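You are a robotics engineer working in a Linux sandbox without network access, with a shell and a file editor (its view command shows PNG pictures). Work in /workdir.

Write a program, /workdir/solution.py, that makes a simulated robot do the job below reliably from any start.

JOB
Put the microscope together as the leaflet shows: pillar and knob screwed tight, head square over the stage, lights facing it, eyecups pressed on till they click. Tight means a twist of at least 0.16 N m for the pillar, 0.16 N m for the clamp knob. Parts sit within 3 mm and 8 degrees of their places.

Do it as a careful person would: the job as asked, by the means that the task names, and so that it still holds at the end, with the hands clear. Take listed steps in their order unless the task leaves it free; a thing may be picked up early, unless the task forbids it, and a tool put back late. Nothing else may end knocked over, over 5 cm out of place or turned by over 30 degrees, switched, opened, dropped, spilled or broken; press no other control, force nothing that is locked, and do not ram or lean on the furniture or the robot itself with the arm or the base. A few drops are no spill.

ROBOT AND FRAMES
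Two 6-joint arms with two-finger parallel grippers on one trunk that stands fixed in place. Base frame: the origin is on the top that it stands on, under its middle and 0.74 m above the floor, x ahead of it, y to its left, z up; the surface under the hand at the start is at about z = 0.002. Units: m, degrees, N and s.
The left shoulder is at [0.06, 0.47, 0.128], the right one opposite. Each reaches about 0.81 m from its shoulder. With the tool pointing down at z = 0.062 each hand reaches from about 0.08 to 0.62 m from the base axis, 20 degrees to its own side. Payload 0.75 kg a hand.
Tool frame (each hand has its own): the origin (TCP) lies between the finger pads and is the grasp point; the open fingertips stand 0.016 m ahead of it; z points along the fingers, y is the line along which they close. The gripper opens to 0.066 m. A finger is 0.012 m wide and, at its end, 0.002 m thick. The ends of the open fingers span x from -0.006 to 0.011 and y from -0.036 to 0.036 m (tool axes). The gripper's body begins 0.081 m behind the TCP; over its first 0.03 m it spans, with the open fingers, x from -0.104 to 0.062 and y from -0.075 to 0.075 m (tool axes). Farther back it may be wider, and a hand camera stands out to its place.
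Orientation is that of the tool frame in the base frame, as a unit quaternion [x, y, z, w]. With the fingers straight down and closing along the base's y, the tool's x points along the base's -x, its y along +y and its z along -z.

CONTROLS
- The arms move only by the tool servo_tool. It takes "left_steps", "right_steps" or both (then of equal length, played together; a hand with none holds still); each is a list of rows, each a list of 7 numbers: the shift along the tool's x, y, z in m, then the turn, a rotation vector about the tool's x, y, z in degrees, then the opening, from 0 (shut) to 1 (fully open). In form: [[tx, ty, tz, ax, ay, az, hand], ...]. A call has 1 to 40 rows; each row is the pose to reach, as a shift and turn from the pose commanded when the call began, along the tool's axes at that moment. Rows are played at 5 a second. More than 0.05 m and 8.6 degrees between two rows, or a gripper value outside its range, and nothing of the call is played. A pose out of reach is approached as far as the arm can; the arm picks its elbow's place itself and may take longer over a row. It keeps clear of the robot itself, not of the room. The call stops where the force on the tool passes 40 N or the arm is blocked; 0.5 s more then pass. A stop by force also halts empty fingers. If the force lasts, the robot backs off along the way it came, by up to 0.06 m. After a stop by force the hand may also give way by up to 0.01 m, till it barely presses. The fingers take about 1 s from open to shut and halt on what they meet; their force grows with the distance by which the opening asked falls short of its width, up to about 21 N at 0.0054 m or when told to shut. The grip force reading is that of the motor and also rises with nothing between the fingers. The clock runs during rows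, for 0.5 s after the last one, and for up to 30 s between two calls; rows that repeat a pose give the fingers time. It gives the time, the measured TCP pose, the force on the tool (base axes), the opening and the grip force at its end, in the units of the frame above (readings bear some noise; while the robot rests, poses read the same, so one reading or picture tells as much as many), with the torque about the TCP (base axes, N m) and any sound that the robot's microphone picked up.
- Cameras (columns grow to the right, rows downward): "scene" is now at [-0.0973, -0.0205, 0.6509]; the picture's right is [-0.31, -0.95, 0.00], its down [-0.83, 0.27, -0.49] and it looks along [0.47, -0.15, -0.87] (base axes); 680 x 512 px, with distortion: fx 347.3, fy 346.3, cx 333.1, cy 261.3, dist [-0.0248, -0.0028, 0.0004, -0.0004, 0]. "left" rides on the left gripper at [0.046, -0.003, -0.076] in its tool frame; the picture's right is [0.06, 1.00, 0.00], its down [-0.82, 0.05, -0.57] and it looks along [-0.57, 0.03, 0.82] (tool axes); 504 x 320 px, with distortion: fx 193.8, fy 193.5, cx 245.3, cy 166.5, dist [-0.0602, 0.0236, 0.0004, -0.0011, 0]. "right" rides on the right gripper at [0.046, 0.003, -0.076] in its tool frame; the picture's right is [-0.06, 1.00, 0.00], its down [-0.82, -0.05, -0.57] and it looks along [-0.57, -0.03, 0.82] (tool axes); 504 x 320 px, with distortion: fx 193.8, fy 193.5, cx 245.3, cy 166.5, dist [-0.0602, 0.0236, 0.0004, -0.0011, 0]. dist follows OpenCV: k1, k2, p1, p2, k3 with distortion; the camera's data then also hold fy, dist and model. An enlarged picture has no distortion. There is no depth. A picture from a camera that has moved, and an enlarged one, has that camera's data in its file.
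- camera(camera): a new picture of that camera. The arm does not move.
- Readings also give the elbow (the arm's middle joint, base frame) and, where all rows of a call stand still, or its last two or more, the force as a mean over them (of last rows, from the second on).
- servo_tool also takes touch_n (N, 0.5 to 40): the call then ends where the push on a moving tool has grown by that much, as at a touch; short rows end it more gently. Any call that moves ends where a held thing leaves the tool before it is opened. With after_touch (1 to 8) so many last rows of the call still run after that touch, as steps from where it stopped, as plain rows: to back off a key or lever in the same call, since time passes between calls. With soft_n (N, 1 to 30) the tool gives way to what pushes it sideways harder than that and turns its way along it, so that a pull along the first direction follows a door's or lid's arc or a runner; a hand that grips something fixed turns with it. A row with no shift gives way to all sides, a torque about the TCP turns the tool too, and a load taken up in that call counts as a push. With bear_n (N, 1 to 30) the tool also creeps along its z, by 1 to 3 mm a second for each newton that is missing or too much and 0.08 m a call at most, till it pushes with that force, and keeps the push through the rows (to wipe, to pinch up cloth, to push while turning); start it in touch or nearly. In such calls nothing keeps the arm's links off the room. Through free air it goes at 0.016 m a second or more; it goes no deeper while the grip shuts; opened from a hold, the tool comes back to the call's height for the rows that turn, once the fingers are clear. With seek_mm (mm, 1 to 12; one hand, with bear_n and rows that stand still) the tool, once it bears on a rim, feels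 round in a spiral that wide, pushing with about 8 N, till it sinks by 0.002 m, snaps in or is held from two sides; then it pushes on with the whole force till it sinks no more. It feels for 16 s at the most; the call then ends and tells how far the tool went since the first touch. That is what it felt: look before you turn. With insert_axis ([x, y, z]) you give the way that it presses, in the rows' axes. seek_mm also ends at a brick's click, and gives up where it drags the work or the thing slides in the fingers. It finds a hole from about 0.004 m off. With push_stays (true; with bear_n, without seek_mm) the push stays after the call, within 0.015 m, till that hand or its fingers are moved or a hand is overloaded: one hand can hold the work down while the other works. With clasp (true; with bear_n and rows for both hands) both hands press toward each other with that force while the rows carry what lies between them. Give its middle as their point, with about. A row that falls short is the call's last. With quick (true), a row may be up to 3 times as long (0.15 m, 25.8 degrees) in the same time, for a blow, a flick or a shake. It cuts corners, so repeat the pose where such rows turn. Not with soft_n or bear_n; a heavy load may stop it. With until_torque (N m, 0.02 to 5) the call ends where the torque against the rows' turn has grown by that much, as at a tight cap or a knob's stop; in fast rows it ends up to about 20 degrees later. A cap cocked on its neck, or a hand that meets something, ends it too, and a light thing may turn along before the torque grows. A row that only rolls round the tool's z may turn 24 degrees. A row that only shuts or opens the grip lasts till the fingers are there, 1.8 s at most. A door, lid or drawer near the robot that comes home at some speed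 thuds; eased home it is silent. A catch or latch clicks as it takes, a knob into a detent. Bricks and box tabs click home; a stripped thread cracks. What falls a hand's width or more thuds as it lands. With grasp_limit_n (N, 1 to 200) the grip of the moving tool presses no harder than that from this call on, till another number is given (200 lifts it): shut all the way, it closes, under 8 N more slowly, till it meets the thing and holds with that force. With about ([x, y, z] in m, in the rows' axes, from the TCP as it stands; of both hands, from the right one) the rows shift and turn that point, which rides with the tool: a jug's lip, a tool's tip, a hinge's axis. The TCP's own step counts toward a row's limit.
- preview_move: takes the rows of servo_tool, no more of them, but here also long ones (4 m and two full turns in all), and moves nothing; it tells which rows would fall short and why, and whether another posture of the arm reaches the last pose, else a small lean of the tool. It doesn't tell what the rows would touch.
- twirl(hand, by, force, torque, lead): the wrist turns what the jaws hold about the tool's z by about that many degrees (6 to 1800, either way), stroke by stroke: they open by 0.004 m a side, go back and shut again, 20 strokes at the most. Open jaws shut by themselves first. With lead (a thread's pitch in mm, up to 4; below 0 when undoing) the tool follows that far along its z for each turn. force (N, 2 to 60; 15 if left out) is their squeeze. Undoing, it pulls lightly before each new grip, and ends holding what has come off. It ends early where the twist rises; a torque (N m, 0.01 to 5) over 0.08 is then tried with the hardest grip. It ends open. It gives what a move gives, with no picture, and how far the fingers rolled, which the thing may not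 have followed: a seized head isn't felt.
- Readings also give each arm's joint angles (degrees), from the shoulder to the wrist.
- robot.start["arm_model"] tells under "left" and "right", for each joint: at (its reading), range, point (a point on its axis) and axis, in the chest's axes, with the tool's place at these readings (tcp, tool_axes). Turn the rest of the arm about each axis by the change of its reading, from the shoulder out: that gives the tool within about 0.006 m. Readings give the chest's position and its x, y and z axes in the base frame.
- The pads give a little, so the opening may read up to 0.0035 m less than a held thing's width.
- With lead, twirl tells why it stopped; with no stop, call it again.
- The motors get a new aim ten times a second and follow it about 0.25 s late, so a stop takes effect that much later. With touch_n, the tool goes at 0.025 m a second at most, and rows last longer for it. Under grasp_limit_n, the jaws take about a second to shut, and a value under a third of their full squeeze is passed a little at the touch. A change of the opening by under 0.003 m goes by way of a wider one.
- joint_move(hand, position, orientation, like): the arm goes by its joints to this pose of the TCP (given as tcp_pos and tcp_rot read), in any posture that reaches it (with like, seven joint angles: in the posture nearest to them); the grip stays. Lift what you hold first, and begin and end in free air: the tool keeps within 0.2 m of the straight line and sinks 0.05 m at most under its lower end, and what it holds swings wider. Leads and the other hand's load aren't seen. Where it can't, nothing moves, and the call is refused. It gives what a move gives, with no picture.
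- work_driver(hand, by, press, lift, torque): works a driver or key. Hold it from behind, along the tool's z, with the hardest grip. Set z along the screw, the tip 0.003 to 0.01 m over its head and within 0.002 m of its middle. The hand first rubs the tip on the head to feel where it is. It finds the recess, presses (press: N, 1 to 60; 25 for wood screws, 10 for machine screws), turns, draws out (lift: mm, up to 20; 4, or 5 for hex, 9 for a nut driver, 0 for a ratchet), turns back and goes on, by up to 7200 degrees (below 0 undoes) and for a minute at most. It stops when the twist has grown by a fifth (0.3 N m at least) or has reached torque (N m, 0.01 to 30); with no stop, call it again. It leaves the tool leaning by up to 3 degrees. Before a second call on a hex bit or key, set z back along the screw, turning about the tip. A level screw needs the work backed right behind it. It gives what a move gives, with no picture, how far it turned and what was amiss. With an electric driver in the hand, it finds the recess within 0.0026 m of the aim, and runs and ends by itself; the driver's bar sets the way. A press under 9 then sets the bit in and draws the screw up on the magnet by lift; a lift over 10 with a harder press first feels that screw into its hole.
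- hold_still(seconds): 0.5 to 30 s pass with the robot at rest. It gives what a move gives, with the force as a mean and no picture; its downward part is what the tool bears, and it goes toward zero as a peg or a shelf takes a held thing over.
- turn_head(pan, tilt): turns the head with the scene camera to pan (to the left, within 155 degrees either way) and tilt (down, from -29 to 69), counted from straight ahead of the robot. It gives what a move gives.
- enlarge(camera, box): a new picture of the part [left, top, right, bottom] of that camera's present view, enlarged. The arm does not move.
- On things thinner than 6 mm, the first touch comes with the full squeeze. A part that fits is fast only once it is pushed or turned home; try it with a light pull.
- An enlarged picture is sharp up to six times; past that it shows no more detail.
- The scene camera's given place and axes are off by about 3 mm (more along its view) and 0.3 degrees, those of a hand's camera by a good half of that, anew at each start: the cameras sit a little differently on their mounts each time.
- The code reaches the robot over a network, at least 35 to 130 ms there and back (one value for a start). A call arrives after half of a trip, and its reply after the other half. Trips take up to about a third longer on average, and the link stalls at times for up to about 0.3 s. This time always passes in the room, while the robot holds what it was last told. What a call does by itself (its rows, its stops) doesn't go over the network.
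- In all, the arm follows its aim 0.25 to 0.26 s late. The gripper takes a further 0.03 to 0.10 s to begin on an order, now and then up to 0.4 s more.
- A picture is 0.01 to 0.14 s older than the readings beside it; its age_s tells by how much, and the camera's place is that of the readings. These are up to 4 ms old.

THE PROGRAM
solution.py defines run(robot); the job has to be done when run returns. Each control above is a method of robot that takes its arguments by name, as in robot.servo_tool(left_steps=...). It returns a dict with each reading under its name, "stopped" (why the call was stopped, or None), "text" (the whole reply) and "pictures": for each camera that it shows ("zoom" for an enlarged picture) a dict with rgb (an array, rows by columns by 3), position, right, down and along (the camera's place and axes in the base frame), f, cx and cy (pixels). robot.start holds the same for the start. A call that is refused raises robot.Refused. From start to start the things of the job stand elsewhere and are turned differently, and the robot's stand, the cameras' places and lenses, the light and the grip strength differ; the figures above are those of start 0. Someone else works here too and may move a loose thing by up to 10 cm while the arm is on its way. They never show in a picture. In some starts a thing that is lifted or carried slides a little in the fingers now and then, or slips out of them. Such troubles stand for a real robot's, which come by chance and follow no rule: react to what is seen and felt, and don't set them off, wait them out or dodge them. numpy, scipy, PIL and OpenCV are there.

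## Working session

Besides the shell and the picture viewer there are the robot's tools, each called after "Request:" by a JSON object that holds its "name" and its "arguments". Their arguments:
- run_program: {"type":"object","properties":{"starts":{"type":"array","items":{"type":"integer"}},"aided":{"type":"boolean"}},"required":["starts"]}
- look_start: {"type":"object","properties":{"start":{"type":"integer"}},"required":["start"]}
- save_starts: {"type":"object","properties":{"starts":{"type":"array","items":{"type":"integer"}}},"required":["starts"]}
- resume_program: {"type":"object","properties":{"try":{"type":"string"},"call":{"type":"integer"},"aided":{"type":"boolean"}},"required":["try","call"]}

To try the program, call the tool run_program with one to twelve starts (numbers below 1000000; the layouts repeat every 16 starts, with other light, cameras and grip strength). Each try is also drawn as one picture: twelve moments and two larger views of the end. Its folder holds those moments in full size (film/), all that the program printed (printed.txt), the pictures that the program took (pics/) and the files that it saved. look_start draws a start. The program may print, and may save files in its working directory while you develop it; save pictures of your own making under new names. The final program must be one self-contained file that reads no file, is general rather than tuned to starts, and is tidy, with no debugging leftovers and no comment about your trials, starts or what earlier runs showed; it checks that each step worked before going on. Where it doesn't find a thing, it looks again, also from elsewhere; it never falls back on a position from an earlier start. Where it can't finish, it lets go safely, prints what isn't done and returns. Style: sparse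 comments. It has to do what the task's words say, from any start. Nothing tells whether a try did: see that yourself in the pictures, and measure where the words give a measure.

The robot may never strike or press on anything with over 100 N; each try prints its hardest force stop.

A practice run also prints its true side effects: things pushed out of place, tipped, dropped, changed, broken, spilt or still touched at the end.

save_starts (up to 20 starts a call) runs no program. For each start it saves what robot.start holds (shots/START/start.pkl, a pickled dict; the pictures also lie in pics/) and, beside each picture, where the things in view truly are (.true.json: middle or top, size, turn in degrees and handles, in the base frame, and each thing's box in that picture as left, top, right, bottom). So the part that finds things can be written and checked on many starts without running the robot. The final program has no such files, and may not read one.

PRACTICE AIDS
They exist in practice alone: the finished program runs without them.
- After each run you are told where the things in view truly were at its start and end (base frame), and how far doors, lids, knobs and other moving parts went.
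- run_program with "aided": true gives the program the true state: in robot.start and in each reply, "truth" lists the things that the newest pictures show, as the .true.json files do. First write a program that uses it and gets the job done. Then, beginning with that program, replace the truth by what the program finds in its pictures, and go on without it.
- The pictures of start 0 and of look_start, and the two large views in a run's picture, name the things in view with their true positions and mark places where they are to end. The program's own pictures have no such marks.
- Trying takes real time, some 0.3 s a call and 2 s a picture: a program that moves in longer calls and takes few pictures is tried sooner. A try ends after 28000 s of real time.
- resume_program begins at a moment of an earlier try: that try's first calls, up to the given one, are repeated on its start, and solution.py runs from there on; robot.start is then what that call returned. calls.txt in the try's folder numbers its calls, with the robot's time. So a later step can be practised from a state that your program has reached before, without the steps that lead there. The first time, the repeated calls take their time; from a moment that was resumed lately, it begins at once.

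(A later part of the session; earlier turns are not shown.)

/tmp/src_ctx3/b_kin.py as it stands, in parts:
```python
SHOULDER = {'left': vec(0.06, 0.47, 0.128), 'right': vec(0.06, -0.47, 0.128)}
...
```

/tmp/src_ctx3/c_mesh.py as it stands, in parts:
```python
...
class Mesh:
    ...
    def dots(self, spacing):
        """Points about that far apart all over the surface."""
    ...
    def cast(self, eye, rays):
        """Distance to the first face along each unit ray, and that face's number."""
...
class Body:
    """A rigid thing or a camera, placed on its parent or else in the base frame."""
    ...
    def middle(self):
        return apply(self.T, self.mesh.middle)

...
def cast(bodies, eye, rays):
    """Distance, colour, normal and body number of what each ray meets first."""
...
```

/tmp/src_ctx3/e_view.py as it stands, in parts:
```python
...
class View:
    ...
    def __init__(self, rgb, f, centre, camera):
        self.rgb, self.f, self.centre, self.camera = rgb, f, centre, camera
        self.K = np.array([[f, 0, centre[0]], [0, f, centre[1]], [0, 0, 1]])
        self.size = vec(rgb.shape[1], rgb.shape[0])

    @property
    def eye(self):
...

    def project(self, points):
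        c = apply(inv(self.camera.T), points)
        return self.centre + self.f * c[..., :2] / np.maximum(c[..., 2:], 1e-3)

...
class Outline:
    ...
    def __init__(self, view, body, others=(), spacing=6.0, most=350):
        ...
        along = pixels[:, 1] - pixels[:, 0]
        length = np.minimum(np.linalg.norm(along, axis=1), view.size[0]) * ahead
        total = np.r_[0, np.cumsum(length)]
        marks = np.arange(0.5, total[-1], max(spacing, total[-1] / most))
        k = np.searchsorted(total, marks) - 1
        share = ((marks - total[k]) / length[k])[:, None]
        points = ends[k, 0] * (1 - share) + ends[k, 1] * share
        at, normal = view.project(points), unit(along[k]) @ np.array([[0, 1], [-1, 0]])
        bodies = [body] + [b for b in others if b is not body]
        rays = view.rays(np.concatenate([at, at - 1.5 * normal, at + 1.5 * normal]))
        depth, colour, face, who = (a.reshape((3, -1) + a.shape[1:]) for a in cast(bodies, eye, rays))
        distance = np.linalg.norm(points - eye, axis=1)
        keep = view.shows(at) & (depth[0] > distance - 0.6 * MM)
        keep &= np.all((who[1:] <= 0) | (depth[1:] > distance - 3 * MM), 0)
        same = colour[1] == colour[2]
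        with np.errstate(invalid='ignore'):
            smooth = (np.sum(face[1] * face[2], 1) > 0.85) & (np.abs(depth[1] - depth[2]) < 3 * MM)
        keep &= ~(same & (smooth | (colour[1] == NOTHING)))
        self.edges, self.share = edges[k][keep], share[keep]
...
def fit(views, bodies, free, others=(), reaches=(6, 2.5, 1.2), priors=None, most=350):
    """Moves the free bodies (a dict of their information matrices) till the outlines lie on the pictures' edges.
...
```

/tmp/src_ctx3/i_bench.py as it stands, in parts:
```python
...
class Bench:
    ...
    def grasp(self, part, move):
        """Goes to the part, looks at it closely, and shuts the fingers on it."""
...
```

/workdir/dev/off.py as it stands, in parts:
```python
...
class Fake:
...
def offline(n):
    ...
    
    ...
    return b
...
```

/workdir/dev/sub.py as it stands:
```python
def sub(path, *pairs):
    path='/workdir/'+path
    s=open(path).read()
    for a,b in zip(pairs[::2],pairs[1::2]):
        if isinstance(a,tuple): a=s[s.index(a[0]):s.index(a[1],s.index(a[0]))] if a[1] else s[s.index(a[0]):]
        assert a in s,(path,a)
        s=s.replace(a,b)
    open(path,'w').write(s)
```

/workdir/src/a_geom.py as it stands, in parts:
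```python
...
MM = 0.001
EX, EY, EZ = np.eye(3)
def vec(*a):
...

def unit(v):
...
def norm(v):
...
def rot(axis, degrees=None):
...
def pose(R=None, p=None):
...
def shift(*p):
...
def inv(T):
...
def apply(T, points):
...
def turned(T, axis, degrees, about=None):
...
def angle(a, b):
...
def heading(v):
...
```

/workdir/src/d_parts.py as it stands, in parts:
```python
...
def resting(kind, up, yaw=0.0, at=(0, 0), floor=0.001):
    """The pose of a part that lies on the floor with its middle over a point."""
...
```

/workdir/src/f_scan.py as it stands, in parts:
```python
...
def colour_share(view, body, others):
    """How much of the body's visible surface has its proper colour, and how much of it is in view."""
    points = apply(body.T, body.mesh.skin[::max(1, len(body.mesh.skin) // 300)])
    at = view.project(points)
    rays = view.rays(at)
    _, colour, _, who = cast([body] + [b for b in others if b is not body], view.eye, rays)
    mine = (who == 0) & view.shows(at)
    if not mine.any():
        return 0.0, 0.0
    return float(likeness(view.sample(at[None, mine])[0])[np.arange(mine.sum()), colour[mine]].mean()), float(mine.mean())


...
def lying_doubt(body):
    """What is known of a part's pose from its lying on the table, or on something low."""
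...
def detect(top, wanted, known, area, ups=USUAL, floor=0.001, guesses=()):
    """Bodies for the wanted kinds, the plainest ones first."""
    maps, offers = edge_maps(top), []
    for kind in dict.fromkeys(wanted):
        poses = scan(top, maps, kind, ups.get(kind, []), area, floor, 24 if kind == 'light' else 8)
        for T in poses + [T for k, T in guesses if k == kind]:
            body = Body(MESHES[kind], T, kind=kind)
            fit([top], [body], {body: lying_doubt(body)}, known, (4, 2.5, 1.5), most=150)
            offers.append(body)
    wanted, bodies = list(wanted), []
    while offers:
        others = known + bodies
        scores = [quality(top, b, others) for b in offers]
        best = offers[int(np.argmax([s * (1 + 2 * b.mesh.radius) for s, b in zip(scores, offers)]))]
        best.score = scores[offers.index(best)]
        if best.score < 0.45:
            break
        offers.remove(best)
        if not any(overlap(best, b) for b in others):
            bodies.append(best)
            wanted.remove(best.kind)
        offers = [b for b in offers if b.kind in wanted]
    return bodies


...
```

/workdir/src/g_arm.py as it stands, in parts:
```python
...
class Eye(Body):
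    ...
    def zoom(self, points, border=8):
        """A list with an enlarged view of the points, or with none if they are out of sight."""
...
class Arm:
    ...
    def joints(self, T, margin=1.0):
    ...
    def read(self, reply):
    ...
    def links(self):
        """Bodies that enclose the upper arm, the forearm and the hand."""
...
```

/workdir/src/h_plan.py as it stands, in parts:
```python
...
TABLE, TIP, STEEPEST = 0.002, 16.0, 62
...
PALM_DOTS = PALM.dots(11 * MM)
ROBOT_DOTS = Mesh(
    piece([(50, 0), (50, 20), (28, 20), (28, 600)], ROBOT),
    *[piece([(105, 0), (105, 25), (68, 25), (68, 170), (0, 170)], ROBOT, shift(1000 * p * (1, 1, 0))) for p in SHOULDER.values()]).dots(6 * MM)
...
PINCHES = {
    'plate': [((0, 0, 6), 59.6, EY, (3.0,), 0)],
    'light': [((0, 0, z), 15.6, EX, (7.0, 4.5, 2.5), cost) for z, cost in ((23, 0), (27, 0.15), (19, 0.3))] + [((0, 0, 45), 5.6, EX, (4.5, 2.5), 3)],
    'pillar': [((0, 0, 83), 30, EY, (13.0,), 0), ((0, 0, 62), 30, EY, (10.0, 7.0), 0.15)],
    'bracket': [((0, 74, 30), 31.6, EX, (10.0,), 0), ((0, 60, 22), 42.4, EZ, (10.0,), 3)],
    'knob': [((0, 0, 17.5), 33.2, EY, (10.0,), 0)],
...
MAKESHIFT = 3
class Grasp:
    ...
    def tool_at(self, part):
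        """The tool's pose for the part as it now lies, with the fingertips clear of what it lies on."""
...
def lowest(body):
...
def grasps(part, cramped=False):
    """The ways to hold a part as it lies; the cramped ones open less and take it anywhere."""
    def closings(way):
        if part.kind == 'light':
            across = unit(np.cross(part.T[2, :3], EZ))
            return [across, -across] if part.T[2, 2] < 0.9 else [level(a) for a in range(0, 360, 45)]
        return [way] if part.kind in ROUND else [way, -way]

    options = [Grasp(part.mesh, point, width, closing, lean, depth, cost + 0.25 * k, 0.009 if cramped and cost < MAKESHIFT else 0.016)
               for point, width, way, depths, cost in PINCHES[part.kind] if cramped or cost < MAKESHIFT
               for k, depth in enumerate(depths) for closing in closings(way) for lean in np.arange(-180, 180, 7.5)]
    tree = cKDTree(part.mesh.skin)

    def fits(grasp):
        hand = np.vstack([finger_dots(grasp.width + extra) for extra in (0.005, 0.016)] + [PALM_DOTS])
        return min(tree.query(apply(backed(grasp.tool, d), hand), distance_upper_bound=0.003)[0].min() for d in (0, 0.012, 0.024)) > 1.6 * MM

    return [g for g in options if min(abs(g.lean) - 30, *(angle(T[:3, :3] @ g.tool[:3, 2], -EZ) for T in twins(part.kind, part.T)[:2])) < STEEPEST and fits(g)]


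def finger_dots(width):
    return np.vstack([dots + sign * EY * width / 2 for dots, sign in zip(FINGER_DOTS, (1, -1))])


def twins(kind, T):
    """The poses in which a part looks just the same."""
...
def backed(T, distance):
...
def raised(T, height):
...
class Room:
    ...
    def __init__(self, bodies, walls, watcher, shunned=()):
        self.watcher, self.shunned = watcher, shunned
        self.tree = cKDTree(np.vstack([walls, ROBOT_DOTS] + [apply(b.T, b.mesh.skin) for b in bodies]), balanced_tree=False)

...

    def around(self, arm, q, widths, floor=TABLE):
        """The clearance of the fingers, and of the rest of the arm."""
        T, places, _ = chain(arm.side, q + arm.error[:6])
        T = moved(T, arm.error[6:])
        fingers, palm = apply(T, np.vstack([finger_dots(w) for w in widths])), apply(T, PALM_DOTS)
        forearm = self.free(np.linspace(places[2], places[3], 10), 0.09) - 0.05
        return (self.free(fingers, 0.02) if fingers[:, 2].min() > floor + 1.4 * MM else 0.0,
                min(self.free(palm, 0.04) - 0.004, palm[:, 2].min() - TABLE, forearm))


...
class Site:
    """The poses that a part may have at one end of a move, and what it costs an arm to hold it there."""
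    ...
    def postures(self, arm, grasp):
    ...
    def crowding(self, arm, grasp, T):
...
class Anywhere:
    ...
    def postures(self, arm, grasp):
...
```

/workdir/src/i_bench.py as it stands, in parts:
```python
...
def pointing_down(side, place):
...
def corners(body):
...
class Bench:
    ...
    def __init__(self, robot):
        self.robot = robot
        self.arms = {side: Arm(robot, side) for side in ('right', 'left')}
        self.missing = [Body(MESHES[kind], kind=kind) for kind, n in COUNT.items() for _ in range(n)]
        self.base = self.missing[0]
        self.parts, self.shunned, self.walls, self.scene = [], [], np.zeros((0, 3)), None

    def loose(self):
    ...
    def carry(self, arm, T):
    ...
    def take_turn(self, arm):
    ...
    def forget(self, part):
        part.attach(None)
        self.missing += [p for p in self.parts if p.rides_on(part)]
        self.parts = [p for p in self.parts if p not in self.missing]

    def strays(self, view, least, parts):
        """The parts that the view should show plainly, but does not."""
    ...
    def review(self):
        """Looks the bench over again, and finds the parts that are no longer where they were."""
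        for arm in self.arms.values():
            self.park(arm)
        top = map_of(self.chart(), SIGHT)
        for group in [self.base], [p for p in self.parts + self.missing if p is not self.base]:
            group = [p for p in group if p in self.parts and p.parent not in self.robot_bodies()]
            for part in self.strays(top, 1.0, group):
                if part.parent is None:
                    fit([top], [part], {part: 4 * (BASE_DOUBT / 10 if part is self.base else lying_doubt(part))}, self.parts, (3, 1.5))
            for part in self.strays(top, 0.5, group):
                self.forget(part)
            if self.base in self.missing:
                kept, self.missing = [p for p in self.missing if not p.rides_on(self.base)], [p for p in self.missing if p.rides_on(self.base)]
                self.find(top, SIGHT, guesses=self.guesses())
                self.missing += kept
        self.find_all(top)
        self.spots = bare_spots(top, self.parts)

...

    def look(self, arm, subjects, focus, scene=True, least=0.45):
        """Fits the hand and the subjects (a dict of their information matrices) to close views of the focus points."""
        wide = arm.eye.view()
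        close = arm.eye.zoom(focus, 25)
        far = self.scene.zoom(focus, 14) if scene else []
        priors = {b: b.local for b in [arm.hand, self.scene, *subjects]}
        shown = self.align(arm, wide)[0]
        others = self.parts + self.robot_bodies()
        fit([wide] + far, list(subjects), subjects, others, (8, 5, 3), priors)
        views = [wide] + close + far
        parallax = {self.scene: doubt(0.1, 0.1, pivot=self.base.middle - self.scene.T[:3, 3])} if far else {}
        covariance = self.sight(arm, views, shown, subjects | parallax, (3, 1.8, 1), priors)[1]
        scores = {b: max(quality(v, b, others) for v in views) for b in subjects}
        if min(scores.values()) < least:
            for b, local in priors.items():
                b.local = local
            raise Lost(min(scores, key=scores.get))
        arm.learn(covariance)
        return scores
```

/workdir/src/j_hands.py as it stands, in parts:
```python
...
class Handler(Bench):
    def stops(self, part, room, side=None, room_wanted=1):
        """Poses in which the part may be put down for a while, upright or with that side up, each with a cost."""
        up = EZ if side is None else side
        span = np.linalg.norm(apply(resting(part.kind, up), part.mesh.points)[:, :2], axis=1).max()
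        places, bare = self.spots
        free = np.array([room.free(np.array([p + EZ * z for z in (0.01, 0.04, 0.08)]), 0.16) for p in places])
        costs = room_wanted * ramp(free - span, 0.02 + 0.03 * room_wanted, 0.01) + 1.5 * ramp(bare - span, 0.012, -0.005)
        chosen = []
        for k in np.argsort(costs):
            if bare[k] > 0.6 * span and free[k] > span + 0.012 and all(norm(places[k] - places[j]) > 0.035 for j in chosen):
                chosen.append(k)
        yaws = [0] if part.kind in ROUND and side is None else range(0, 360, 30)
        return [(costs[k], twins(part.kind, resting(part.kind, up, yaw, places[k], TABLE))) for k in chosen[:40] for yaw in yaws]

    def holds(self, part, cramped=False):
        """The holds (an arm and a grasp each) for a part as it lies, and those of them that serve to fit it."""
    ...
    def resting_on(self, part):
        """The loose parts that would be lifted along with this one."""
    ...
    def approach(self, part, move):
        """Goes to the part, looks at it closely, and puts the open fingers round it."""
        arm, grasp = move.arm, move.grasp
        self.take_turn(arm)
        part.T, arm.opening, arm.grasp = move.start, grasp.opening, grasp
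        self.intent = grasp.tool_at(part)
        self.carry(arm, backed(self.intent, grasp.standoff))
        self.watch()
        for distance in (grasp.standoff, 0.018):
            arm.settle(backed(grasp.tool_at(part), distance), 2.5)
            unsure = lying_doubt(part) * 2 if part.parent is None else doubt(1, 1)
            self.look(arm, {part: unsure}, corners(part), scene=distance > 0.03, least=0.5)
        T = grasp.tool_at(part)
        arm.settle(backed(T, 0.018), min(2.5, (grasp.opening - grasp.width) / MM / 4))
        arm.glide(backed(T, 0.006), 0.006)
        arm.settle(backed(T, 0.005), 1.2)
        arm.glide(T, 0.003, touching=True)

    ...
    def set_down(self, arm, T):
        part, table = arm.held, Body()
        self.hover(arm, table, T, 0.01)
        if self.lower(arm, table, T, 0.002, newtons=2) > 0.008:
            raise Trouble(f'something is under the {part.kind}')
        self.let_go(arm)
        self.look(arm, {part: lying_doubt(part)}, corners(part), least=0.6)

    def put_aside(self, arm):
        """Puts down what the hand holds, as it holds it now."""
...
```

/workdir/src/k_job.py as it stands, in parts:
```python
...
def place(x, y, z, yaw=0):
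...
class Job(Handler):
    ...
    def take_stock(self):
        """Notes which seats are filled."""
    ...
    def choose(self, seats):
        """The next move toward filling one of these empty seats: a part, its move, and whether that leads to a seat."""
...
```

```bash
        height = lambda: seat.miss(part)[0][2]
        enough = seat.rest + max(2.5 * MM, (seat.entry - seat.rest) / 2)
        for attempt in range(3):
            self.hover(arm, host, local, seat.entry + 0.008)
            if screwed and angle(part.local[:3, 2], -EZ) > 4.5 + len(self.shunned):
                raise Trouble(f'the {seat.kind} sits crooked in the fingers')
            arm.clicked = False
            self.lower(arm, host, local, seat.entry, seat.rest, 3 if screwed else 5)
            if height() > enough and attempt:
                arm.press(6, seek_mm=6)
            if height() < enough and (not screwed or self.catches(arm)):
                return
            arm.relax()
            self.lift(arm, seat.entry + 0.012 - height())
        raise Trouble(f'the {seat.kind} does not go in')

    def fasten(self, arm, seat):
        """Screws or presses the part home if it needs that, lets go, and looks whether it sits right."""
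        part, seat.part = arm.held, arm.held
        fast = self.screw(arm, seat) if seat.kind in SCREWED else self.click(arm) if seat.kind == 'eyecup' else True
        seat.fast = fast
        self.let_go(arm, seat.below.part)
        self.look(arm, {part: doubt(2, 3), self.base: BASE_DOUBT}, corners(part))
        if not (fast and seat.rest) and not seat.holds(part):
            part.attach(None)
            raise Trouble(f'the {seat.kind} does not sit right')
        if not fast:
            raise Trouble(f'the {seat.kind} is not fast yet')

    def choose(self, seats):
        """The next move toward filling one of these empty seats: a part, its move, and whether that leads to a seat."""
        kind, goals = seats[0].kind, [T for seat in seats for T in twins(seat.kind, seat.T)]
        parts = sorted((p for p in self.loose() if p.kind == kind), key=lambda p: (p is not self.latest, len(self.resting_on(p))))
        for other in self.resting_on(parts[0]):
            move = self.aside(other)
            if move.arm:
                return other, move, False
        for part in parts:
            cost, move, direct = self.plan(part, goals)
            if move.arm:
                return part, move, direct
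        for cramped in (False, True):
            for part in parts:
                for other in itertools.chain([part], self.in_the_way(part, cramped)):
                    move = self.aside(other, cramped)
                    if move.arm:
                        return other, move, False
        raise Trouble(f'the {kind} cannot be taken')

    def step(self, seats):
        """Makes one move toward finishing these seats."""
        for arm in self.arms.values():
            if arm.held:
                return self.put_aside(arm)
        if self.base in self.missing:
            return self.search('base')
        for seat in seats:
            if seat.part and not seat.fast:
                site = Site(self.room(seat.part), seat.part, twins(seat.kind, seat.part.T))
                move = best_move(site, Anywhere(), self.holds(seat.part)[1])
                if not move.arm:
                    raise Trouble(f'the {seat.kind} cannot be taken')
                self.pick(seat.part, move)
                move.arm.clicked = False
                return self.fasten(move.arm, seat)
        seats = [seat for seat in seats if not seat.part]
        if not any(p.kind == seats[0].kind for p in self.loose()):
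            return self.search(seats[0].kind)
        part, move, direct = self.choose(seats)
        self.latest, arm = part, move.arm
        self.pick(part, move)
        self.lift(arm, max([0.03] + [s.entry + 0.012 for s in seats if norm(s.miss(part)[0]) < s.entry + 0.01 and s.kind == part.kind]))
        if direct:
            seat = min(seats, key=lambda s: norm(s.T[:3, 3] - move.end[:3, 3]))
            self.insert(arm, seat, raised(move.end, -2 * MM))
            self.fasten(arm, seat)
        else:
            self.set_down(arm, move.end)

    def withdraw(self, arm):
        """Gets the hand clear after a setback, leaving a seated part where it is."""
        arm.read(self.robot.hold_still(seconds=0.5))
        part = arm.held
        seat = next((s for s in self.seats if part and s.part is part), None)
        if seat:
            self.let_go(arm, seat.below.part)
        elif part and arm.width > arm.grasp.width * 0.5 and arm.opening == 0:
            arm.relax()
            self.lift(arm, 0.065)
        elif arm.grasp and arm.T[2, 3] < 0.28:
            if part:
                arm.held = None
                self.forget(part)
            arm.relax()
            arm.grip(max(arm.opening, arm.grasp.opening))
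            self.back_off(arm)

    def recover(self, trouble):
        if self.intent is not None:
            self.shunned.append(self.intent)
        self.intent = None
        for arm in self.arms.values():
            self.withdraw(arm)
        if isinstance(trouble, Lost) and trouble.part in self.loose():
            self.forget(trouble.part)
        self.review()

    def assemble(self):
        self.survey()
        setbacks, trouble, checked = 0, None, False
        for _ in range(MOST_MOVES):
            try:
                if trouble:
                    self.recover(trouble)
                trouble = None
                self.take_stock()
                open_steps = [seats for seats in self.steps if not all(seat.fast for seat in seats)]
                if open_steps:
                    checked = False
                    self.step(open_steps[0])
                elif checked:
                    return
                else:
                    self.review()
                    checked = True
            except (Trouble, self.robot.Refused) as error:
                print(f'Setback: {error}.')
                setbacks, trouble = setbacks + 1, error
                if setbacks > MOST_SETBACKS:
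                    return
E
python - <<'E'
exec(open('/workdir/dev/sub.py').read())
sub('src/a_geom.py', "from functools import", "import itertools\nfrom copy import copy\nfrom functools import")
sub('src/g_arm.py', "\n\nclass Arm:", '''
    def tiles(self, box, across, down):
        us, vs = np.linspace(box[0], box[2], across + 1), np.linspace(box[1], box[3], down + 1)
        pairs = [np.array([[us[i], vs[j]], [us[i + 1], vs[j + 1]]]) for i in range(across) for j in range(down)]
        return [view for pair in pairs for view in self.zoom(self.lens.eye + self.lens.rays(pair), 3)]


class Arm:''')
sub('dev/off.py', ", t0=TIPS[0], t1=TIPS[1]", ", link=LINK", "b=Bench(Fake(n))", "b=Job(Fake(n))",
  "b.parts=[Body(MESHES[k],T,kind=k) for k,T in L['parts']]; ", "\n    for k,T in L['parts']:\n        p=next(p for p in b.missing if p.kind==k); p.T=T; b.missing.remove(p); b.parts.append(p)\n    ", "; b.base=b.named('base')[0]", "")
sub('dev/mk_layouts.py', "bare_spots(top)", "bare_spots(top,B)")
E
cat > dev/respot.py <<'E'
exec(open('/workdir/dev/off.py').read())
for s in [0,1,2,3,4,5,6,7,8,10,11,12,13,14,15]:
    b=offline(s); L=pickle.load(open(f'/workdir/dev/layout{s}.pkl','rb'))
    D=pickle.load(open(glob.glob(f'/workdir/runs/00[56]_start{s}/data.pkl')[0],'rb'))
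    cam=Body(None,b.scene.T); white=white_of(D['scene'])
    top=map_of([view_of(p,cam,white) for p in [D['scene']]+D['tiles']],SIGHT)
    L['spots']=bare_spots(top,b.parts); L['walls']=leaflet_dots(top,b.parts); pickle.dump(L,open(f'/workdir/dev/layout{s}.pkl','wb'))
E
python dev/respot.py
cat > dev/t_plan.py <<'E'
exec(open('/workdir/dev/off.py').read())
for n in eval(sys.argv[1]):
    b=offline(n); out=[]; t0=time.time()
    for k in range(30):
        b.take_stock()
        for s in b.seats: s.fast=bool(s.part)
        op=[seats for seats in b.steps if not all(s.fast for s in seats)]
        if not op: break
        t1=time.time(); seats=[s for s in op[0] if not s.part]
        try: p,m,d=b.choose(seats)
        except Trouble as e: out.append(f'FAIL {e} {time.time()-t1:.0f}s'); break
        if not d or m.cost>2.5: out.append(f"{p.kind}({p.middle[0]:.2f},{p.middle[1]:.2f}) {m.cost:.1f}{m.arm.side[0]}{m.grasp.lean:.0f}"+(f'[z{m.grasp.point[2]:.0f} o{(m.grasp.opening-m.grasp.width)*1000:.0f}]' if p.kind=='light' else '')+('' if d else f'>({m.end[0,3]:.2f},{m.end[1,3]:.2f})')+f' {time.time()-t1:.0f}s;')
        p.T=raised(m.end,-2*MM*d); b.latest=p
    print(n,f'{k} moves {time.time()-t0:.0f}s',' '.join(out),flush=True)
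E
(python dev/t_plan.py "[0,1,2,3,4,5,6]" > /tmp/p1.txt 2>&1 &); timeout 570 python dev/t_plan.py "[7,8,10,11,12,13,14,15]"; cat /tmp/p1.txt
```

```text
Still running in the background as job /tmp/bash_jobs.1000/6e93db5080f1 (pid 4229).
```

```bash
cd /workdir; cat /tmp/bash_jobs.1000/6e93db5080f1/stdout; cat /tmp/p1.txt
```

```text
0 1 moves 170s plate(0.09,-0.09) 2.6r8 10s; FAIL the light cannot be taken 161s
1 15 moves 100s pillar(0.09,-0.07) 0.7r15>(0.10,-0.24) 22s; plate(0.10,-0.05) 2.7r8 14s; light(0.35,-0.01) 1.7l-68[z27 o16]>(0.11,0.12) 21s; knob(0.39,0.04) 0.1l8>(0.26,0.06) 12s; eyecup(0.45,0.03) 0.1l-8>(0.26,0.06) 8s;
2 14 moves 106s plate(0.26,0.08) 2.6r8 17s; light(0.39,0.08) 2.1l90[z23 o16]>(0.13,0.08) 30s; light(0.49,0.09) 0.9l-68[z23 o16]>(0.14,0.09) 9s; light(0.16,0.06) 3.4r45[z27 o16] 7s; pillar(0.35,0.14) 0.1l-8>(0.22,0.02) 12s;
3 14 moves 122s light(0.21,-0.36) 4.7r38[z23 o16] 17s; light(0.42,-0.03) 2.9r-75[z27 o16]>(0.28,-0.41) 25s; light(0.28,-0.44) 4.1r22[z27 o16] 12s; knob(0.49,-0.06) 0.2r-8>(0.46,-0.48) 8s; eyecup(0.43,0.04) 0.1l-8>(0.24,0.06) 31s;
0 1 moves 170s plate(0.09,-0.09) 2.6r8 10s; FAIL the light cannot be taken 161s
1 15 moves 100s pillar(0.09,-0.07) 0.7r15>(0.10,-0.24) 22s; plate(0.10,-0.05) 2.7r8 14s; light(0.35,-0.01) 1.7l-68[z27 o16]>(0.11,0.12) 21s; knob(0.39,0.04) 0.1l8>(0.26,0.06) 12s; eyecup(0.45,0.03) 0.1l-8>(0.26,0.06) 8s;
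2 14 moves 106s plate(0.26,0.08) 2.6r8 17s; light(0.39,0.08) 2.1l90[z23 o16]>(0.13,0.08) 30s; light(0.49,0.09) 0.9l-68[z23 o16]>(0.14,0.09) 9s; light(0.16,0.06) 3.4r45[z27 o16] 7s; pillar(0.35,0.14) 0.1l-8>(0.22,0.02) 12s;
3 14 moves 122s light(0.21,-0.36) 4.7r38[z23 o16] 17s; light(0.42,-0.03) 2.9r-75[z27 o16]>(0.28,-0.41) 25s; light(0.28,-0.44) 4.1r22[z27 o16] 12s; knob(0.49,-0.06) 0.2r-8>(0.46,-0.48) 8s; eyecup(0.43,0.04) 0.1l-8>(0.24,0.06) 31s;
```

```bash
cd /workdir; pkill -f t_plan; cat /tmp/p1.txt | tail -n +5; cat /tmp/bash_jobs.1000/6e93db5080f1/stderr; cat > /tmp/v.py <<'E'
exec(open('/workdir/dev/off.py').read())
import cProfile,pstats
n=int(sys.argv[1]); b=offline(n)
def wrap(cls,name):
    f=getattr(cls,name)
    def g(self,part,*a,**k):
        t=time.time(); r=f(self,part,*a,**k); m=r[1] if isinstance(r,tuple) else r
        print('   ',name,part.kind,part.middle[:2],[x for x in a if isinstance(x,bool)],(m.cost,m.end[:2,3]) if m.arm else None,f'{time.time()-t:.0f}s',flush=True); return r
    setattr(cls,name,g)
wrap(Handler,'plan'); wrap(Handler,'aside')
pr=cProfile.Profile(); pr.enable()
for k in range(4):
    b.take_stock()
    op=[seats for seats in b.steps if not all(s.fast for s in seats)]
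    seats=[s for s in op[0] if not s.part]
    try: p,m,d=b.choose(seats)
    except Trouble as e: print(e); break
    print(p.kind,p.middle,d,flush=True)
    p.T=raised(m.end,-2*MM*d); b.latest=p
pr.disable(); pstats.Stats(pr).sort_stats('cumtime').print_stats(22)
E
(timeout 280 python /tmp/v.py 0 > /tmp/p1.txt 2>&1 &); timeout 280 python /tmp/v.py 7 | cut -c1-150; sleep 5; cut -c1-150 /tmp/p1.txt
```

```text
    aside light [0.31 0.1 ] [] None 6s
    plan plate [0.28 0.1 ] [] (np.float64(3.6603741779295076), array([ 0.31, -0.2 ])) 10s
plate [0.28 0.1  0.01] True
    plan light [0.25 0.19] [] (np.float64(1.7655300972485524), array([ 0.07, -0.11])) 20s
light [0.25 0.19 0.01] False
    plan light [ 0.1 -0.1] [] (np.float64(3.188591831402266), array([ 0.31, -0.25])) 7s
light [ 0.1  -0.1   0.01] True
    plan light [0.31 0.1 ] [] None 10s
    aside light [0.31 0.1 ] [False] (np.float64(1.7814524477291709), array([ 0.13, -0.21])) 32s
light [0.31 0.1  0.01] False
         9898795 function calls (9896781 primitive calls) in 85.851 seconds

   Ordered by: cumulative time
   List reduced from 267 to 22 due to restriction <22>

   ncalls  tottime  percall  cumtime  percall filename:lineno(function)
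        4    0.000    0.000   85.846   21.462 /workdir/src/k_job.py:148(choose)
        6    0.005    0.001   85.298   14.216 /tmp/v.py:6(g)
     4221    0.138    0.000   59.416    0.014 /workdir/src/h_plan.py:153(best)
     3277    0.445    0.000   59.236    0.018 /workdir/src/h_plan.py:139(crowding)
        5    0.102    0.020   58.512   11.702 /workdir/src/h_plan.py:196(best_detour)
     8503    0.364    0.000   50.990    0.006 /workdir/src/h_plan.py:105(around)
       86    0.116    0.001   47.698    0.555 /workdir/src/h_plan.py:180(best_move)
        4    0.001    0.000   46.888   11.722 /workdir/src/j_hands.py:39(plan)
    27380   38.747    0.001   41.302    0.002 /workdir/src/h_plan.py:102(free)
        2    0.002    0.001   38.400   19.200 /workdir/src/j_hands.py:52(aside)
    21836    1.822    0.000   15.104    0.001 /workdir/src/g_arm.py:71(reach)
    17016    1.239    0.000   13.113    0.001 /workdir/src/h_plan.py:115(posture_costs)
    21836    4.895    0.000   11.666    0.001 /workdir/src/b_kin.py:28(joints_for)
        6    0.008    0.001   10.538    1.756 /workdir/src/j_hands.py:34(holds)
        6    0.087    0.014   10.527    1.755 /workdir/src/h_plan.py:54(grasps)
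    48836    0.086    0.000    9.121    0.000 /workdir/src/h_plan.py:134(postures)
     2995    0.034    0.000    7.992    0.003 /workdir/src/h_plan.py:67(fits)
    51367    0.096    0.000    7.618    0.000 {built-in method builtins.min}
    11980    5.730    0.000    7.517    0.001 /workdir/src/h_plan.py:69(<genexpr>)
    90629    0.618    0.000    7.060    0.000 /workdir/src/a_geom.py:26(rot)
     8503    0.764    0.000    5.986    0.001 /workdir/src/b_kin.py:10(chain)
     8503    0.069    0.000    5.702    0.001 /workdir/src/g_arm.py:77(joints)


    plan plate [ 0.09 -0.09] [] (np.float64(2.61790839430222), array([ 0.31, -0.19])) 11s
plate [ 0.09 -0.09  0.01] True
    plan light [ 0.31 -0.01] [] None 8s
    plan light [ 0.25 -0.06] [] None 7s
    aside light [ 0.31 -0.01] [False] None 8s
    aside light [ 0.25 -0.06] [False] None 8s
```

```bash
cd /workdir; pkill -f /tmp/v.py; python - <<'E'
exec(open('/workdir/dev/sub.py').read())
sub('src/h_plan.py', ("        self.tree = cKDTree(np.vstack([walls", "    def around("), '''        dots = np.vstack([walls, ROBOT_DOTS] + [apply(b.T, b.mesh.skin) for b in bodies])
        self.tree, roof = cKDTree(dots, 32, balanced_tree=False), np.full((256, 256), -1.0)
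        np.maximum.at(roof, self.cells(dots), dots[:, 2])
        self.roofs = {k: cv2.dilate(roof, np.ones((2 * k + 1,) * 2)) for k in (2, 3, 4, 9, 16)}

    @staticmethod
    def cells(points):
        return tuple((points[:, :2].T * 100 + 128).astype(int))

    def free(self, points, cm=3):
        """The least distance from the points to anything, up to so many cm."""
        most = cm / 100
        points = points[points[:, 2] < self.roofs[cm][self.cells(points)] + most]
        for some in points[::12], points:
            most = self.tree.query(some, distance_upper_bound=most)[0].min(initial=most)
        return most

''', "places[3], 10), 0.09)", "places[3], 10), 9)", "self.free(fingers, 0.02)", "self.free(fingers, 2)", "self.free(palm, 0.04)", "self.free(palm, 3)", "(2, 3, 4, 9, 16)", "(2, 3, 9, 16)",
("    def fits(grasp):", "def finger_dots("), '''    def fits(grasp):
        hand = np.vstack([finger_dots(grasp.width + extra) for extra in (0.005, 0.016)] + [PALM_DOTS])
        hand = np.vstack([apply(backed(grasp.tool, d), hand) for d in (0, 0.012, 0.024)])
        hand = hand[np.all((hand > tree.mins - 2 * MM) & (hand < tree.maxes + 2 * MM), 1)]
        return tree.query(hand, distance_upper_bound=2 * MM)[0].min(initial=1) > 1.6 * MM

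    downs = [-T[2, :3] for T in twins(part.kind, part.T)[:2]]
    return [g for g in options if min(abs(g.lean) - 30, *(angle(g.tool[:3, 2], down) for down in downs)) < STEEPEST and fits(g)]


''')
sub('src/j_hands.py', "0.08)]), 0.16)", "0.08)]), 16)")
sub('dev/t_plan.py', "b.latest=p", """b.latest=p
        if p.kind=='light' and not d:
            u=p.T[2,:3]
            if u[0]>-0.9:
                T=p.T@pose(rot(EZ,heading(u)-90*np.sign(u[1]))); p.T=resting('light',vec(-.07,np.sign(u[1]),.02),0,p.middle,TABLE); p.T=turned(p.T,EZ,heading(T[:3,2])-heading(p.T[:3,2]),p.middle)""", "range(30)", "range(22)")
E
(timeout 280 python /tmp/v.py 0 > /tmp/p1.txt 2>&1 &); timeout 280 python /tmp/v.py 4 | cut -c1-150; sleep 5; cut -c1-150 /tmp/p1.txt | head -20
```

```text
    plan plate [ 0.38 -0.19] [] (np.float64(2.3146146621507624), array([ 0.18, -0.17])) 3s
plate [ 0.38 -0.19  0.  ] True
    plan light [ 0.2  -0.04] [] (np.float64(4.418456735751031), array([ 0.19, -0.12])) 9s
light [ 0.2  -0.04  0.01] True
    plan light [ 0.41 -0.12] [] None 2s
    aside light [ 0.41 -0.12] [False] None 2s
    aside eyecup [ 0.37 -0.11] [False] (np.float64(0.8359453749263547), array([0.16, 0.1 ])) 2s
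eyecup [ 0.37 -0.11  0.01] False
    plan light [ 0.41 -0.12] [] (np.float64(1.611900942995925), array([ 0.13, -0.31])) 13s
light [ 0.41 -0.12  0.01] False
         9336692 function calls (9334005 primitive calls) in 32.665 seconds

   Ordered by: cumulative time
   List reduced from 274 to 22 due to restriction <22>

   ncalls  tottime  percall  cumtime  percall filename:lineno(function)
        4    0.001    0.000   32.662    8.165 /workdir/src/k_job.py:148(choose)
        6    0.003    0.000   30.825    5.137 /tmp/v.py:6(g)
        4    0.000    0.000   26.612    6.653 /workdir/src/j_hands.py:39(plan)
     5243    0.113    0.000   19.537    0.004 /workdir/src/h_plan.py:168(best)
     4733    0.205    0.000   19.379    0.004 /workdir/src/h_plan.py:154(crowding)
        3    0.045    0.015   19.352    6.451 /workdir/src/h_plan.py:211(best_detour)
      142    0.072    0.001   17.660    0.124 /workdir/src/h_plan.py:195(best_move)
     8543    0.236    0.000   14.086    0.002 /workdir/src/h_plan.py:120(around)
    17754    0.993    0.000    8.439    0.000 /workdir/src/g_arm.py:71(reach)
    25668    3.830    0.000    6.624    0.000 /workdir/src/h_plan.py:112(free)
    17754    2.704    0.000    6.575    0.000 /workdir/src/b_kin.py:28(joints_for)
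    12205    0.614    0.000    6.513    0.001 /workdir/src/h_plan.py:130(posture_costs)
    84721    0.456    0.000    5.370    0.000 /workdir/src/a_geom.py:26(rot)
     8543    0.617    0.000    4.866    0.001 /workdir/src/b_kin.py:10(chain)
    43414    0.055    0.000    4.653    0.000 /workdir/src/h_plan.py:149(postures)
        7    0.005    0.001    4.581    0.654 /workdir/src/j_hands.py:34(holds)
        7    0.044    0.006    4.575    0.654 /workdir/src/h_plan.py:54(grasps)
        2    0.000    0.000    4.207    2.103 /workdir/src/j_hands.py:52(aside)
     8543    0.043    0.000    3.790    0.000 /workdir/src/g_arm.py:77(joints)
    84721    3.500    0.000    3.500    0.000 {Rodrigues}
     2984    1.082    0.000    2.865    0.001 /workdir/src/h_plan.py:67(fits)


    plan plate [ 0.09 -0.09] [] (np.float64(2.61790839430222), array([ 0.31, -0.19])) 4s
plate [ 0.09 -0.09  0.01] True
    plan light [ 0.31 -0.01] [] None 3s
    plan light [ 0.25 -0.06] [] None 3s
    aside light [ 0.31 -0.01] [False] None 3s
    aside light [ 0.25 -0.06] [False] None 2s
    aside light [ 0.31 -0.01] [True] None 2s
```

```bash
cd /workdir; cat /tmp/p1.txt | head -30 | cut -c1-150; cat > /tmp/w.py <<'E'
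exec(open('/workdir/dev/off.py').read())
for n,xy in [(0,(.31,-.01)),(0,(.25,-.06)),(5,(.23,-.07)),(6,(.4,-.05)),(10,(.26,-.11))]:
    b=offline(n); p=min([p for p in b.parts if p.kind=='light'],key=lambda p:norm(p.middle[:2]-xy))
    rack=[p for p in b.parts if p.kind=='rack'][0]
    print(n,p.middle,'up',p.T[2,:3],'lowest',lowest(p)*1000,'in rack',apply(inv(rack.T)@p.T,np.array([[0,0,0],[0,0,.023],[0,0,.045]]))*1000, 'rack z',rack.T[2,3])
    room=b.room(*b.loose())
    for cr in (False,True):
        out=[]
        site=Site(room,p,[p.T])
        for arm,g in b.holds(p,cr)[0]:
            if site.postures(arm,g).min()<9:
                T=p.T@g.tool; f,r=room.around(arm,arm.joints(T),(g.opening,(g.opening+g.width)/2,g.width),site.floor)
                fo=room.around(arm,arm.joints(T),(g.opening,),site.floor)[0]
                out.append((round(f*1000,1),round(fo*1000,1),round(r*1000,1),arm.side[0],g.point[2],g.depth,g.lean,round(site.postures(arm,g).min(),1),round(site.crowding(arm,g,T),1)))
        print('  ',cr,[tuple(map(str,o)) for o in sorted(out,reverse=True)[:3]])
E
python /tmp/w.py | tr -d "'"
```

```text
    plan plate [ 0.09 -0.09] [] (np.float64(2.61790839430222), array([ 0.31, -0.19])) 4s
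plate [ 0.09 -0.09  0.01] True
    plan light [ 0.31 -0.01] [] None 3s
    plan light [ 0.25 -0.06] [] None 3s
    aside light [ 0.31 -0.01] [False] None 3s
    aside light [ 0.25 -0.06] [False] None 2s
    aside light [ 0.31 -0.01] [True] None 2s
0 [ 0.31 -0.01  0.01] up [-0.53  0.84  0.06] lowest -4.742916181957572 in rack [[ 13.38 -23.59   8.28]
 [ -9.52 -22.01   9.71]
 [-31.42 -20.49  11.09]] rack z 0.0007490154898708639
   False [(0.9, 0.9, 26.0, r, 23.0, 2.5, 90.0, 0.4, inf), (0.9, 0.9, 26.0, l, 23.0, 2.5, 90.0, 0.1, inf), (0.7, 0.7, 26.0, r, 19.0, 2.5, -97.5, 0.1, inf)]
   True [(1.7, 2.3, 16.8, l, 45.0, 2.5, -45.0, 1.3, inf), (1.6, 2.1, -2.2, l, 45.0, 2.5, -37.5, 1.7, inf), (1.5, 1.5, 23.1, r, 45.0, 2.5, 112.5, 0.7, inf)]
0 [ 0.25 -0.06  0.01] up [ 0.12  0.99 -0.01] lowest 0.48048949915437295 in rack [[   9.86 -109.41    7.42]
 [  26.9   -93.97    7.22]
 [  43.21  -79.2     7.03]] rack z 0.0007490154898708639
   False [(1.0, 1.1, 26.0, r, 19.0, 4.5, 75.0, 0.2, inf), (1.0, 1.1, 26.0, r, 19.0, 2.5, -82.5, 0.1, inf), (1.0, 1.0, 26.0, r, 19.0, 2.5, 120.0, 0.6, inf)]
   True [(1.2, 1.2, 26.0, r, 19.0, 2.5, -82.5, 0.1, inf), (1.1, 1.2, 26.0, r, 19.0, 2.5, -127.5, 1.1, inf), (1.1, 1.2, 26.0, l, 19.0, 2.5, -127.5, 2.2, inf)]
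5 [ 0.23 -0.07  0.01] up [-0.68  0.73  0.02] lowest -2.988213168825894 in rack [[ 12.73 -85.59  14.63]
 [ 19.4  -63.58  15.21]
 [ 25.79 -42.54  15.76]] rack z 0.0008511639509729817
   False [(0.8, 0.8, 26.0, r, 23.0, 2.5, 90.0, 0.1, inf), (0.8, 0.8, 26.0, l, 23.0, 2.5, 90.0, 0.1, inf), (0.7, 1.0, 26.0, r, 23.0, 2.5, -82.5, 0.0, inf)]
   True [(3.0, 3.1, 26.0, r, 45.0, 2.5, 90.0, 0.1, 2.3), (3.0, 3.1, 26.0, l, 45.0, 2.5, 90.0, 0.8, 2.3), (2.8, 3.0, 26.0, r, 45.0, 2.5, 97.5, 0.1, 2.4)]
6 [ 0.4  -0.05  0.01] up [-0.    1.    0.07] lowest 2.8831446017332514 in rack [[42.71 56.95  9.62]
 [21.3  65.2  11.25]
 [ 0.82 73.09 12.8 ]] rack z 0.0007620190665085797
   False [(0.9, 0.9, -2.2, r, 27.0, 2.5, 135.0, 3.4, inf), (0.8, 1.2, 26.0, r, 27.0, 4.5, 90.0, 0.4, inf), (0.8, 1.1, 26.0, r, 19.0, 4.5, -75.0, 0.3, inf)]
   True [(1.0, 1.3, 26.0, r, 19.0, 4.5, -90.0, 0.0, inf), (1.0, 1.1, 26.0, r, 19.0, 2.5, 105.0, 0.5, inf), (0.9, 1.1, 26.0, r, 19.0, 4.5, -97.5, 0.1, inf)]
10 [ 0.26 -0.11  0.02] up [ 0.79 -0.61 -0.03] lowest 0.4687152344922917 in rack [[  48.68 -116.81    8.08]
 [  52.69  -94.17    7.45]
 [  56.53  -72.51    6.85]] rack z 0.0008178789353141904
   False [(11.3, 11.3, 26.0, r, 19.0, 2.5, -120.0, 0.6, 0.8), (11.3, 11.3, 26.0, r, 19.0, 2.5, -127.5, 1.0, 0.8), (11.3, 11.3, 26.0, l, 19.0, 2.5, -120.0, 0.6, 0.8)]
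   True [(14.2, 14.2, 26.0, r, 19.0, 2.5, -127.5, 1.0, 0.8), (14.2, 14.2, 26.0, l, 19.0, 2.5, -127.5, 0.9, 0.8), (14.0, 14.0, 26.0, r, 19.0, 2.5, -120.0, 0.6, 0.8)]
```

```bash
cd /workdir; python - <<'E'
exec(open('/workdir/dev/sub.py').read())
sub('src/h_plan.py',
 "+ [((0, 0, 45), 5.6, EX, (4.5, 2.5), 3)],", "\n    + [((0, 0, 45), 5.6, EX, (4.5, 2.5), 3), ((0, 0, 4), 9.5, EX, (4.5, 2.5), 3.5)],",
 "(19, 0.3))] \n", "(19, 0.3))]\n",
 ("    options = [Grasp(", "    tree = cKDTree(part.mesh.skin)"), '''    options = [Grasp(part.mesh, point, width, closing, lean, depth, cost + 0.25 * k + 0.6 * (play < 0.016), play)
               for point, width, way, depths, cost in PINCHES[part.kind] if cramped or cost < MAKESHIFT
               for k, depth in enumerate(depths) for closing in closings(way) for play in (0.016, 0.009)[:1 + cramped]
               for lean in np.arange(-180, 180, 15 if cramped else 7.5)]
''')
sub('src/e_view.py',
 "        self.size = vec(rgb.shape[1], rgb.shape[0])\n", "        self.size, self.robot_then = vec(rgb.shape[1], rgb.shape[0]), None\n",
 "    def project(self, points):", '''    def scene(self, body, others):
        """The body and what may hide it; an earlier picture shows the robot as it stood then."""
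        if self.robot_then:
            others = [b for b in others if b.kind] + self.robot_then
        return [body] + [b for b in others if b is not body]

    def project(self, points):''',
 "        bodies = [body] + [b for b in others if b is not body]\n", "",
 "in cast(bodies, eye, rays))", "in cast(view.scene(body, others), eye, rays))")
sub('src/f_scan.py', "cast([body] + [b for b in others if b is not body], view.eye", "cast(view.scene(body, others), view.eye")
sub('src/i_bench.py',
 ("    def look(self", "        priors = {b"), '''    def portrait(self, part):
        """The scene camera's view of a resting part, for use when a hand hides it."""
        views = self.scene.zoom(corners(part), 14)
        for view in views:
            view.robot_then = [Body(b.mesh, b.T) for arm in self.arms.values() for b in arm.links()]
        return views

    def inspect(self, part):
        """Finds how high a part lies, by looking at it from a second place."""
        for arm in sorted(self.arms.values(), key=lambda arm: norm(part.middle - SHOULDER[arm.side]) + 0.15 * (arm.side == 'left')):
            out = (part.middle - SHOULDER[arm.side]) * (1, 1, 0)
            T = pointing_down(arm.side, SHOULDER[arm.side] * (1, 1, 0) + unit(out) * np.clip(norm(out) - 0.04, 0.2, 0.47) + EZ * 0.2)
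            if arm.joints(T) is not None:
                self.take_turn(arm)
                earlier = self.portrait(part)
                self.carry(arm, T)
                self.look(arm, {part: lying_doubt(part) / 9}, corners(part), earlier)
                break
        self.inspected.append(part)

    def look(self, arm, subjects, focus, earlier=None, least=0.45):
        """Fits the hand and the subjects (a dict of their information matrices) to close views of the focus points."""
        wide = arm.eye.view()
        close = arm.eye.zoom(focus, 25)
        far = self.scene.zoom(focus, 14) if earlier is None else earlier
''',
 "for v in views) for b in subjects}", "for v in views if not v.robot_then) for b in subjects}",
 "self.parts, self.shunned, self.walls, self.scene = [], [], np.zeros((0, 3)), None", "self.parts, self.inspected, self.shunned, self.walls, self.scene = [], [], [], np.zeros((0, 3)), None",
 "        self.parts = [p for p in self.parts if p not in self.missing]\n", "        self.parts = [p for p in self.parts if p not in self.missing]\n        self.inspected = [p for p in self.inspected if p in self.parts]\n",
 "                if part.parent is None:\n                    fit(", "                if part.parent is None and part not in self.inspected:\n                    fit(")
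sub('src/j_hands.py',
 "        self.intent = grasp.tool_at(part)\n", "        self.intent, earlier = grasp.tool_at(part), self.portrait(part)\n",
 "corners(part), scene=distance > 0.03, least=0.5)", "corners(part), earlier, 0.5)",
 "        self.look(arm, {part: lying_doubt(part)}, corners(part), least=0.6)\n", "        self.look(arm, {part: lying_doubt(part)}, corners(part), least=0.6)\n        self.inspected.append(part)\n")
sub('src/k_job.py',
 "        for other in self.resting_on(parts[0]):", "        for other in self.resting_on(parts[0]):\n            self.size_up(other)",
 "        for part in parts:\n            cost, move", "        for part in parts:\n            self.size_up(part)\n            cost, move",
 "    def choose(self", '''    def size_up(self, part):
        if part not in self.inspected and (part.kind == 'light' or abs(part.T[2, 2]) < 0.9):
            self.inspect(part)

    def choose(self''')
sub('dev/off.py', "    return b\n", '''    def inspect(p):
        t=cKDTree(np.vstack([apply(o.T,o.mesh.skin) for o in b.parts if o.kind=='rack']))
        while lowest(p)<0 or (t.query(apply(p.T,p.mesh.skin))[0]<0.0012).sum()>6: p.T=shift(unit(b.scene.T[:3,3]-p.middle)*0.0005)@p.T
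        b.inspected.append(p)
    b.inspect=inspect
    return b
''')
E
(timeout 560 python dev/t_plan.py "[0,4,5,6,8,1,2]" > /tmp/p1.txt 2>&1 &); timeout 560 python dev/t_plan.py "[7,10,11,12,13,14,15]"; cat /tmp/p1.txt
```

```text
7 21 moves 313s plate(0.28,0.10) 3.7r15 5s; light(0.25,0.19) 1.8l82[z23 o16]>(0.07,-0.11) 6s; light(0.10,-0.10) 3.2r-52[z23 o16] 3s; light(0.31,0.10) 1.8r112[z23 o16]>(0.13,-0.21) 14s; light(0.10,-0.22) 0.6r105[z23 o16]>(0.14,-0.11) 9s; light(0.12,-0.14) 0.8r105[z23 o16]>(0.13,-0.21) 14s; light(0.10,-0.22) 0.8r105[z23 o16]>(0.14,-0.11) 16s; light(0.12,-0.14) 0.8r105[z23 o16]>(0.13,-0.21) 18s; light(0.10,-0.22) 0.8r105[z23 o16]>(0.14,-0.11) 16s; light(0.12,-0.14) 0.8r105[z23 o16]>(0.13,-0.21) 20s; light(0.10,-0.22) 0.8r105[z23 o16]>(0.14,-0.11) 15s; light(0.12,-0.14) 0.8r105[z23 o16]>(0.13,-0.21) 15s; light(0.10,-0.22) 0.8r105[z23 o16]>(0.14,-0.11) 17s; light(0.12,-0.14) 0.8r105[z23 o16]>(0.13,-0.21) 21s; light(0.10,-0.22) 0.8r105[z23 o16]>(0.14,-0.11) 15s; light(0.12,-0.14) 0.8r105[z23 o16]>(0.13,-0.21) 17s; light(0.10,-0.22) 0.8r105[z23 o16]>(0.14,-0.11) 16s; light(0.12,-0.14) 0.8r105[z23 o16]>(0.13,-0.21) 14s; light(0.10,-0.22) 0.8r105[z23 o16]>(0.14,-0.11) 13s; light(0.12,-0.14) 0.8r105[z23 o16]>(0.13,-0.21) 17s; light(0.10,-0.22) 0.8r105[z23 o16]>(0.14,-0.11) 16s; light(0.12,-0.14) 0.8r105[z23 o16]>(0.13,-0.21) 16s;
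10 14 moves 33s light(0.26,-0.11) 3.6r-82[z23 o16]>(0.09,-0.25) 10s; light(0.12,-0.26) 4.0r-60[z27 o16] 4s; knob(0.20,0.10) 0.5l8>(0.14,0.02) 5s; eyecup(0.43,0.05) 0.0l0>(0.30,0.06) 5s;
11 15 moves 48s plate(0.13,0.04) 2.6r15 6s; light(0.15,0.02) 0.9r-90[z23 o16]>(0.43,-0.45) 12s; light(0.46,-0.46) 5.0r-45[z23 o16] 3s; light(0.46,0.11) 1.2l68[z27 o16]>(0.09,-0.12) 9s; pillar(0.27,0.06) 0.3l15>(0.14,0.04) 6s; eyepiece(0.49,-0.13) 3.0r-15 3s; eyecup(0.47,-0.03) 1.2l-30>(0.12,-0.16) 2s;
0 17 moves 72s plate(0.09,-0.09) 2.6r8 4s; light(0.30,-0.02) 3.7l60[z27 o16]>(0.07,0.11) 10s; light(0.10,0.10) 4.5r-52[z19 o16] 5s; pillar(0.30,-0.09) 0.3r15>(0.10,-0.16) 3s; light(0.25,-0.06) 4.4r-90[z4 o16]>(0.45,-0.46) 18s; light(0.48,-0.46) 0.3r-90[z23 o16]>(0.25,-0.37) 4s; light(0.28,-0.36) 6.6r-45[z27 o16] 4s; knob(0.37,0.04) 0.3r-15>(0.48,-0.48) 7s; eyecup(0.44,0.04) 0.1l-8>(0.32,0.06) 11s;
4 14 moves 61s light(0.20,-0.04) 4.4r38[z23 o16] 8s; eyecup(0.37,-0.11) 0.8r-15>(0.16,0.10) 10s; light(0.41,-0.12) 1.6r112[z23 o16]>(0.13,-0.31) 15s; light(0.10,-0.30) 3.8r-52[z23 o16] 4s; eyecup(0.43,0.11) 0.3l15>(0.16,0.04) 12s;
5 14 moves 34s plate(0.39,0.05) 3.1r15 2s; light(0.23,-0.07) 4.8r90[z45 o16]>(0.46,-0.11) 12s; light(0.44,-0.14) 0.3r90[z23 o16]>(0.41,-0.12) 3s; light(0.44,-0.14) 3.2r-52[z23 o16] 3s; knob(0.30,0.10) 0.1l-8>(0.28,0.04) 4s;
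6 15 moves 43s plate(0.16,-0.04) 2.6r8 5s; light(0.26,0.02) 4.1l45[z23 o16] 5s; light(0.40,-0.05) 3.0r-82[z23 o16]>(0.37,-0.43) 6s; light(0.38,-0.46) 3.6r-52[z23 o16] 3s; pillar(0.46,0.19) 2.8l45>(0.12,0.04) 2s; knob(0.28,0.09) 0.3l15>(0.16,0.04) 4s; eyecup(0.39,0.07) 0.3l15>(0.16,0.04) 10s;
8 15 moves 39s light(0.48,-0.14) 4.7r30[z19 o16] 8s; light(0.16,0.11) 0.9l90[z23 o16]>(0.13,-0.10) 10s; light(0.10,-0.12) 3.3r22[z27 o16] 4s; pillar(0.23,0.12) 2.8l-52>(0.12,-0.22) 1s; knob(0.44,0.01) 0.5l-15>(0.40,-0.04) 3s; eyecup(0.44,0.12) 0.1l8>(0.24,0.06) 4s;
1 15 moves 31s pillar(0.09,-0.07) 0.7r15>(0.10,-0.24) 4s; plate(0.10,-0.05) 2.7r8 3s; light(0.35,-0.01) 1.7l-68[z27 o16]>(0.11,0.12) 7s; knob(0.39,0.04) 0.1l8>(0.26,0.06) 4s; eyecup(0.45,0.03) 0.1l-8>(0.26,0.06) 3s;
2 14 moves 34s plate(0.26,0.08) 2.6r8 4s; light(0.39,0.08) 2.1l90[z23 o16]>(0.13,0.08) 9s; light(0.49,0.09) 0.9l-68[z23 o16]>(0.14,0.09) 4s; light(0.16,0.06) 4.6r52[z27 o16] 4s; pillar(0.35,0.14) 0.1l-8>(0.22,0.02) 5s;
```

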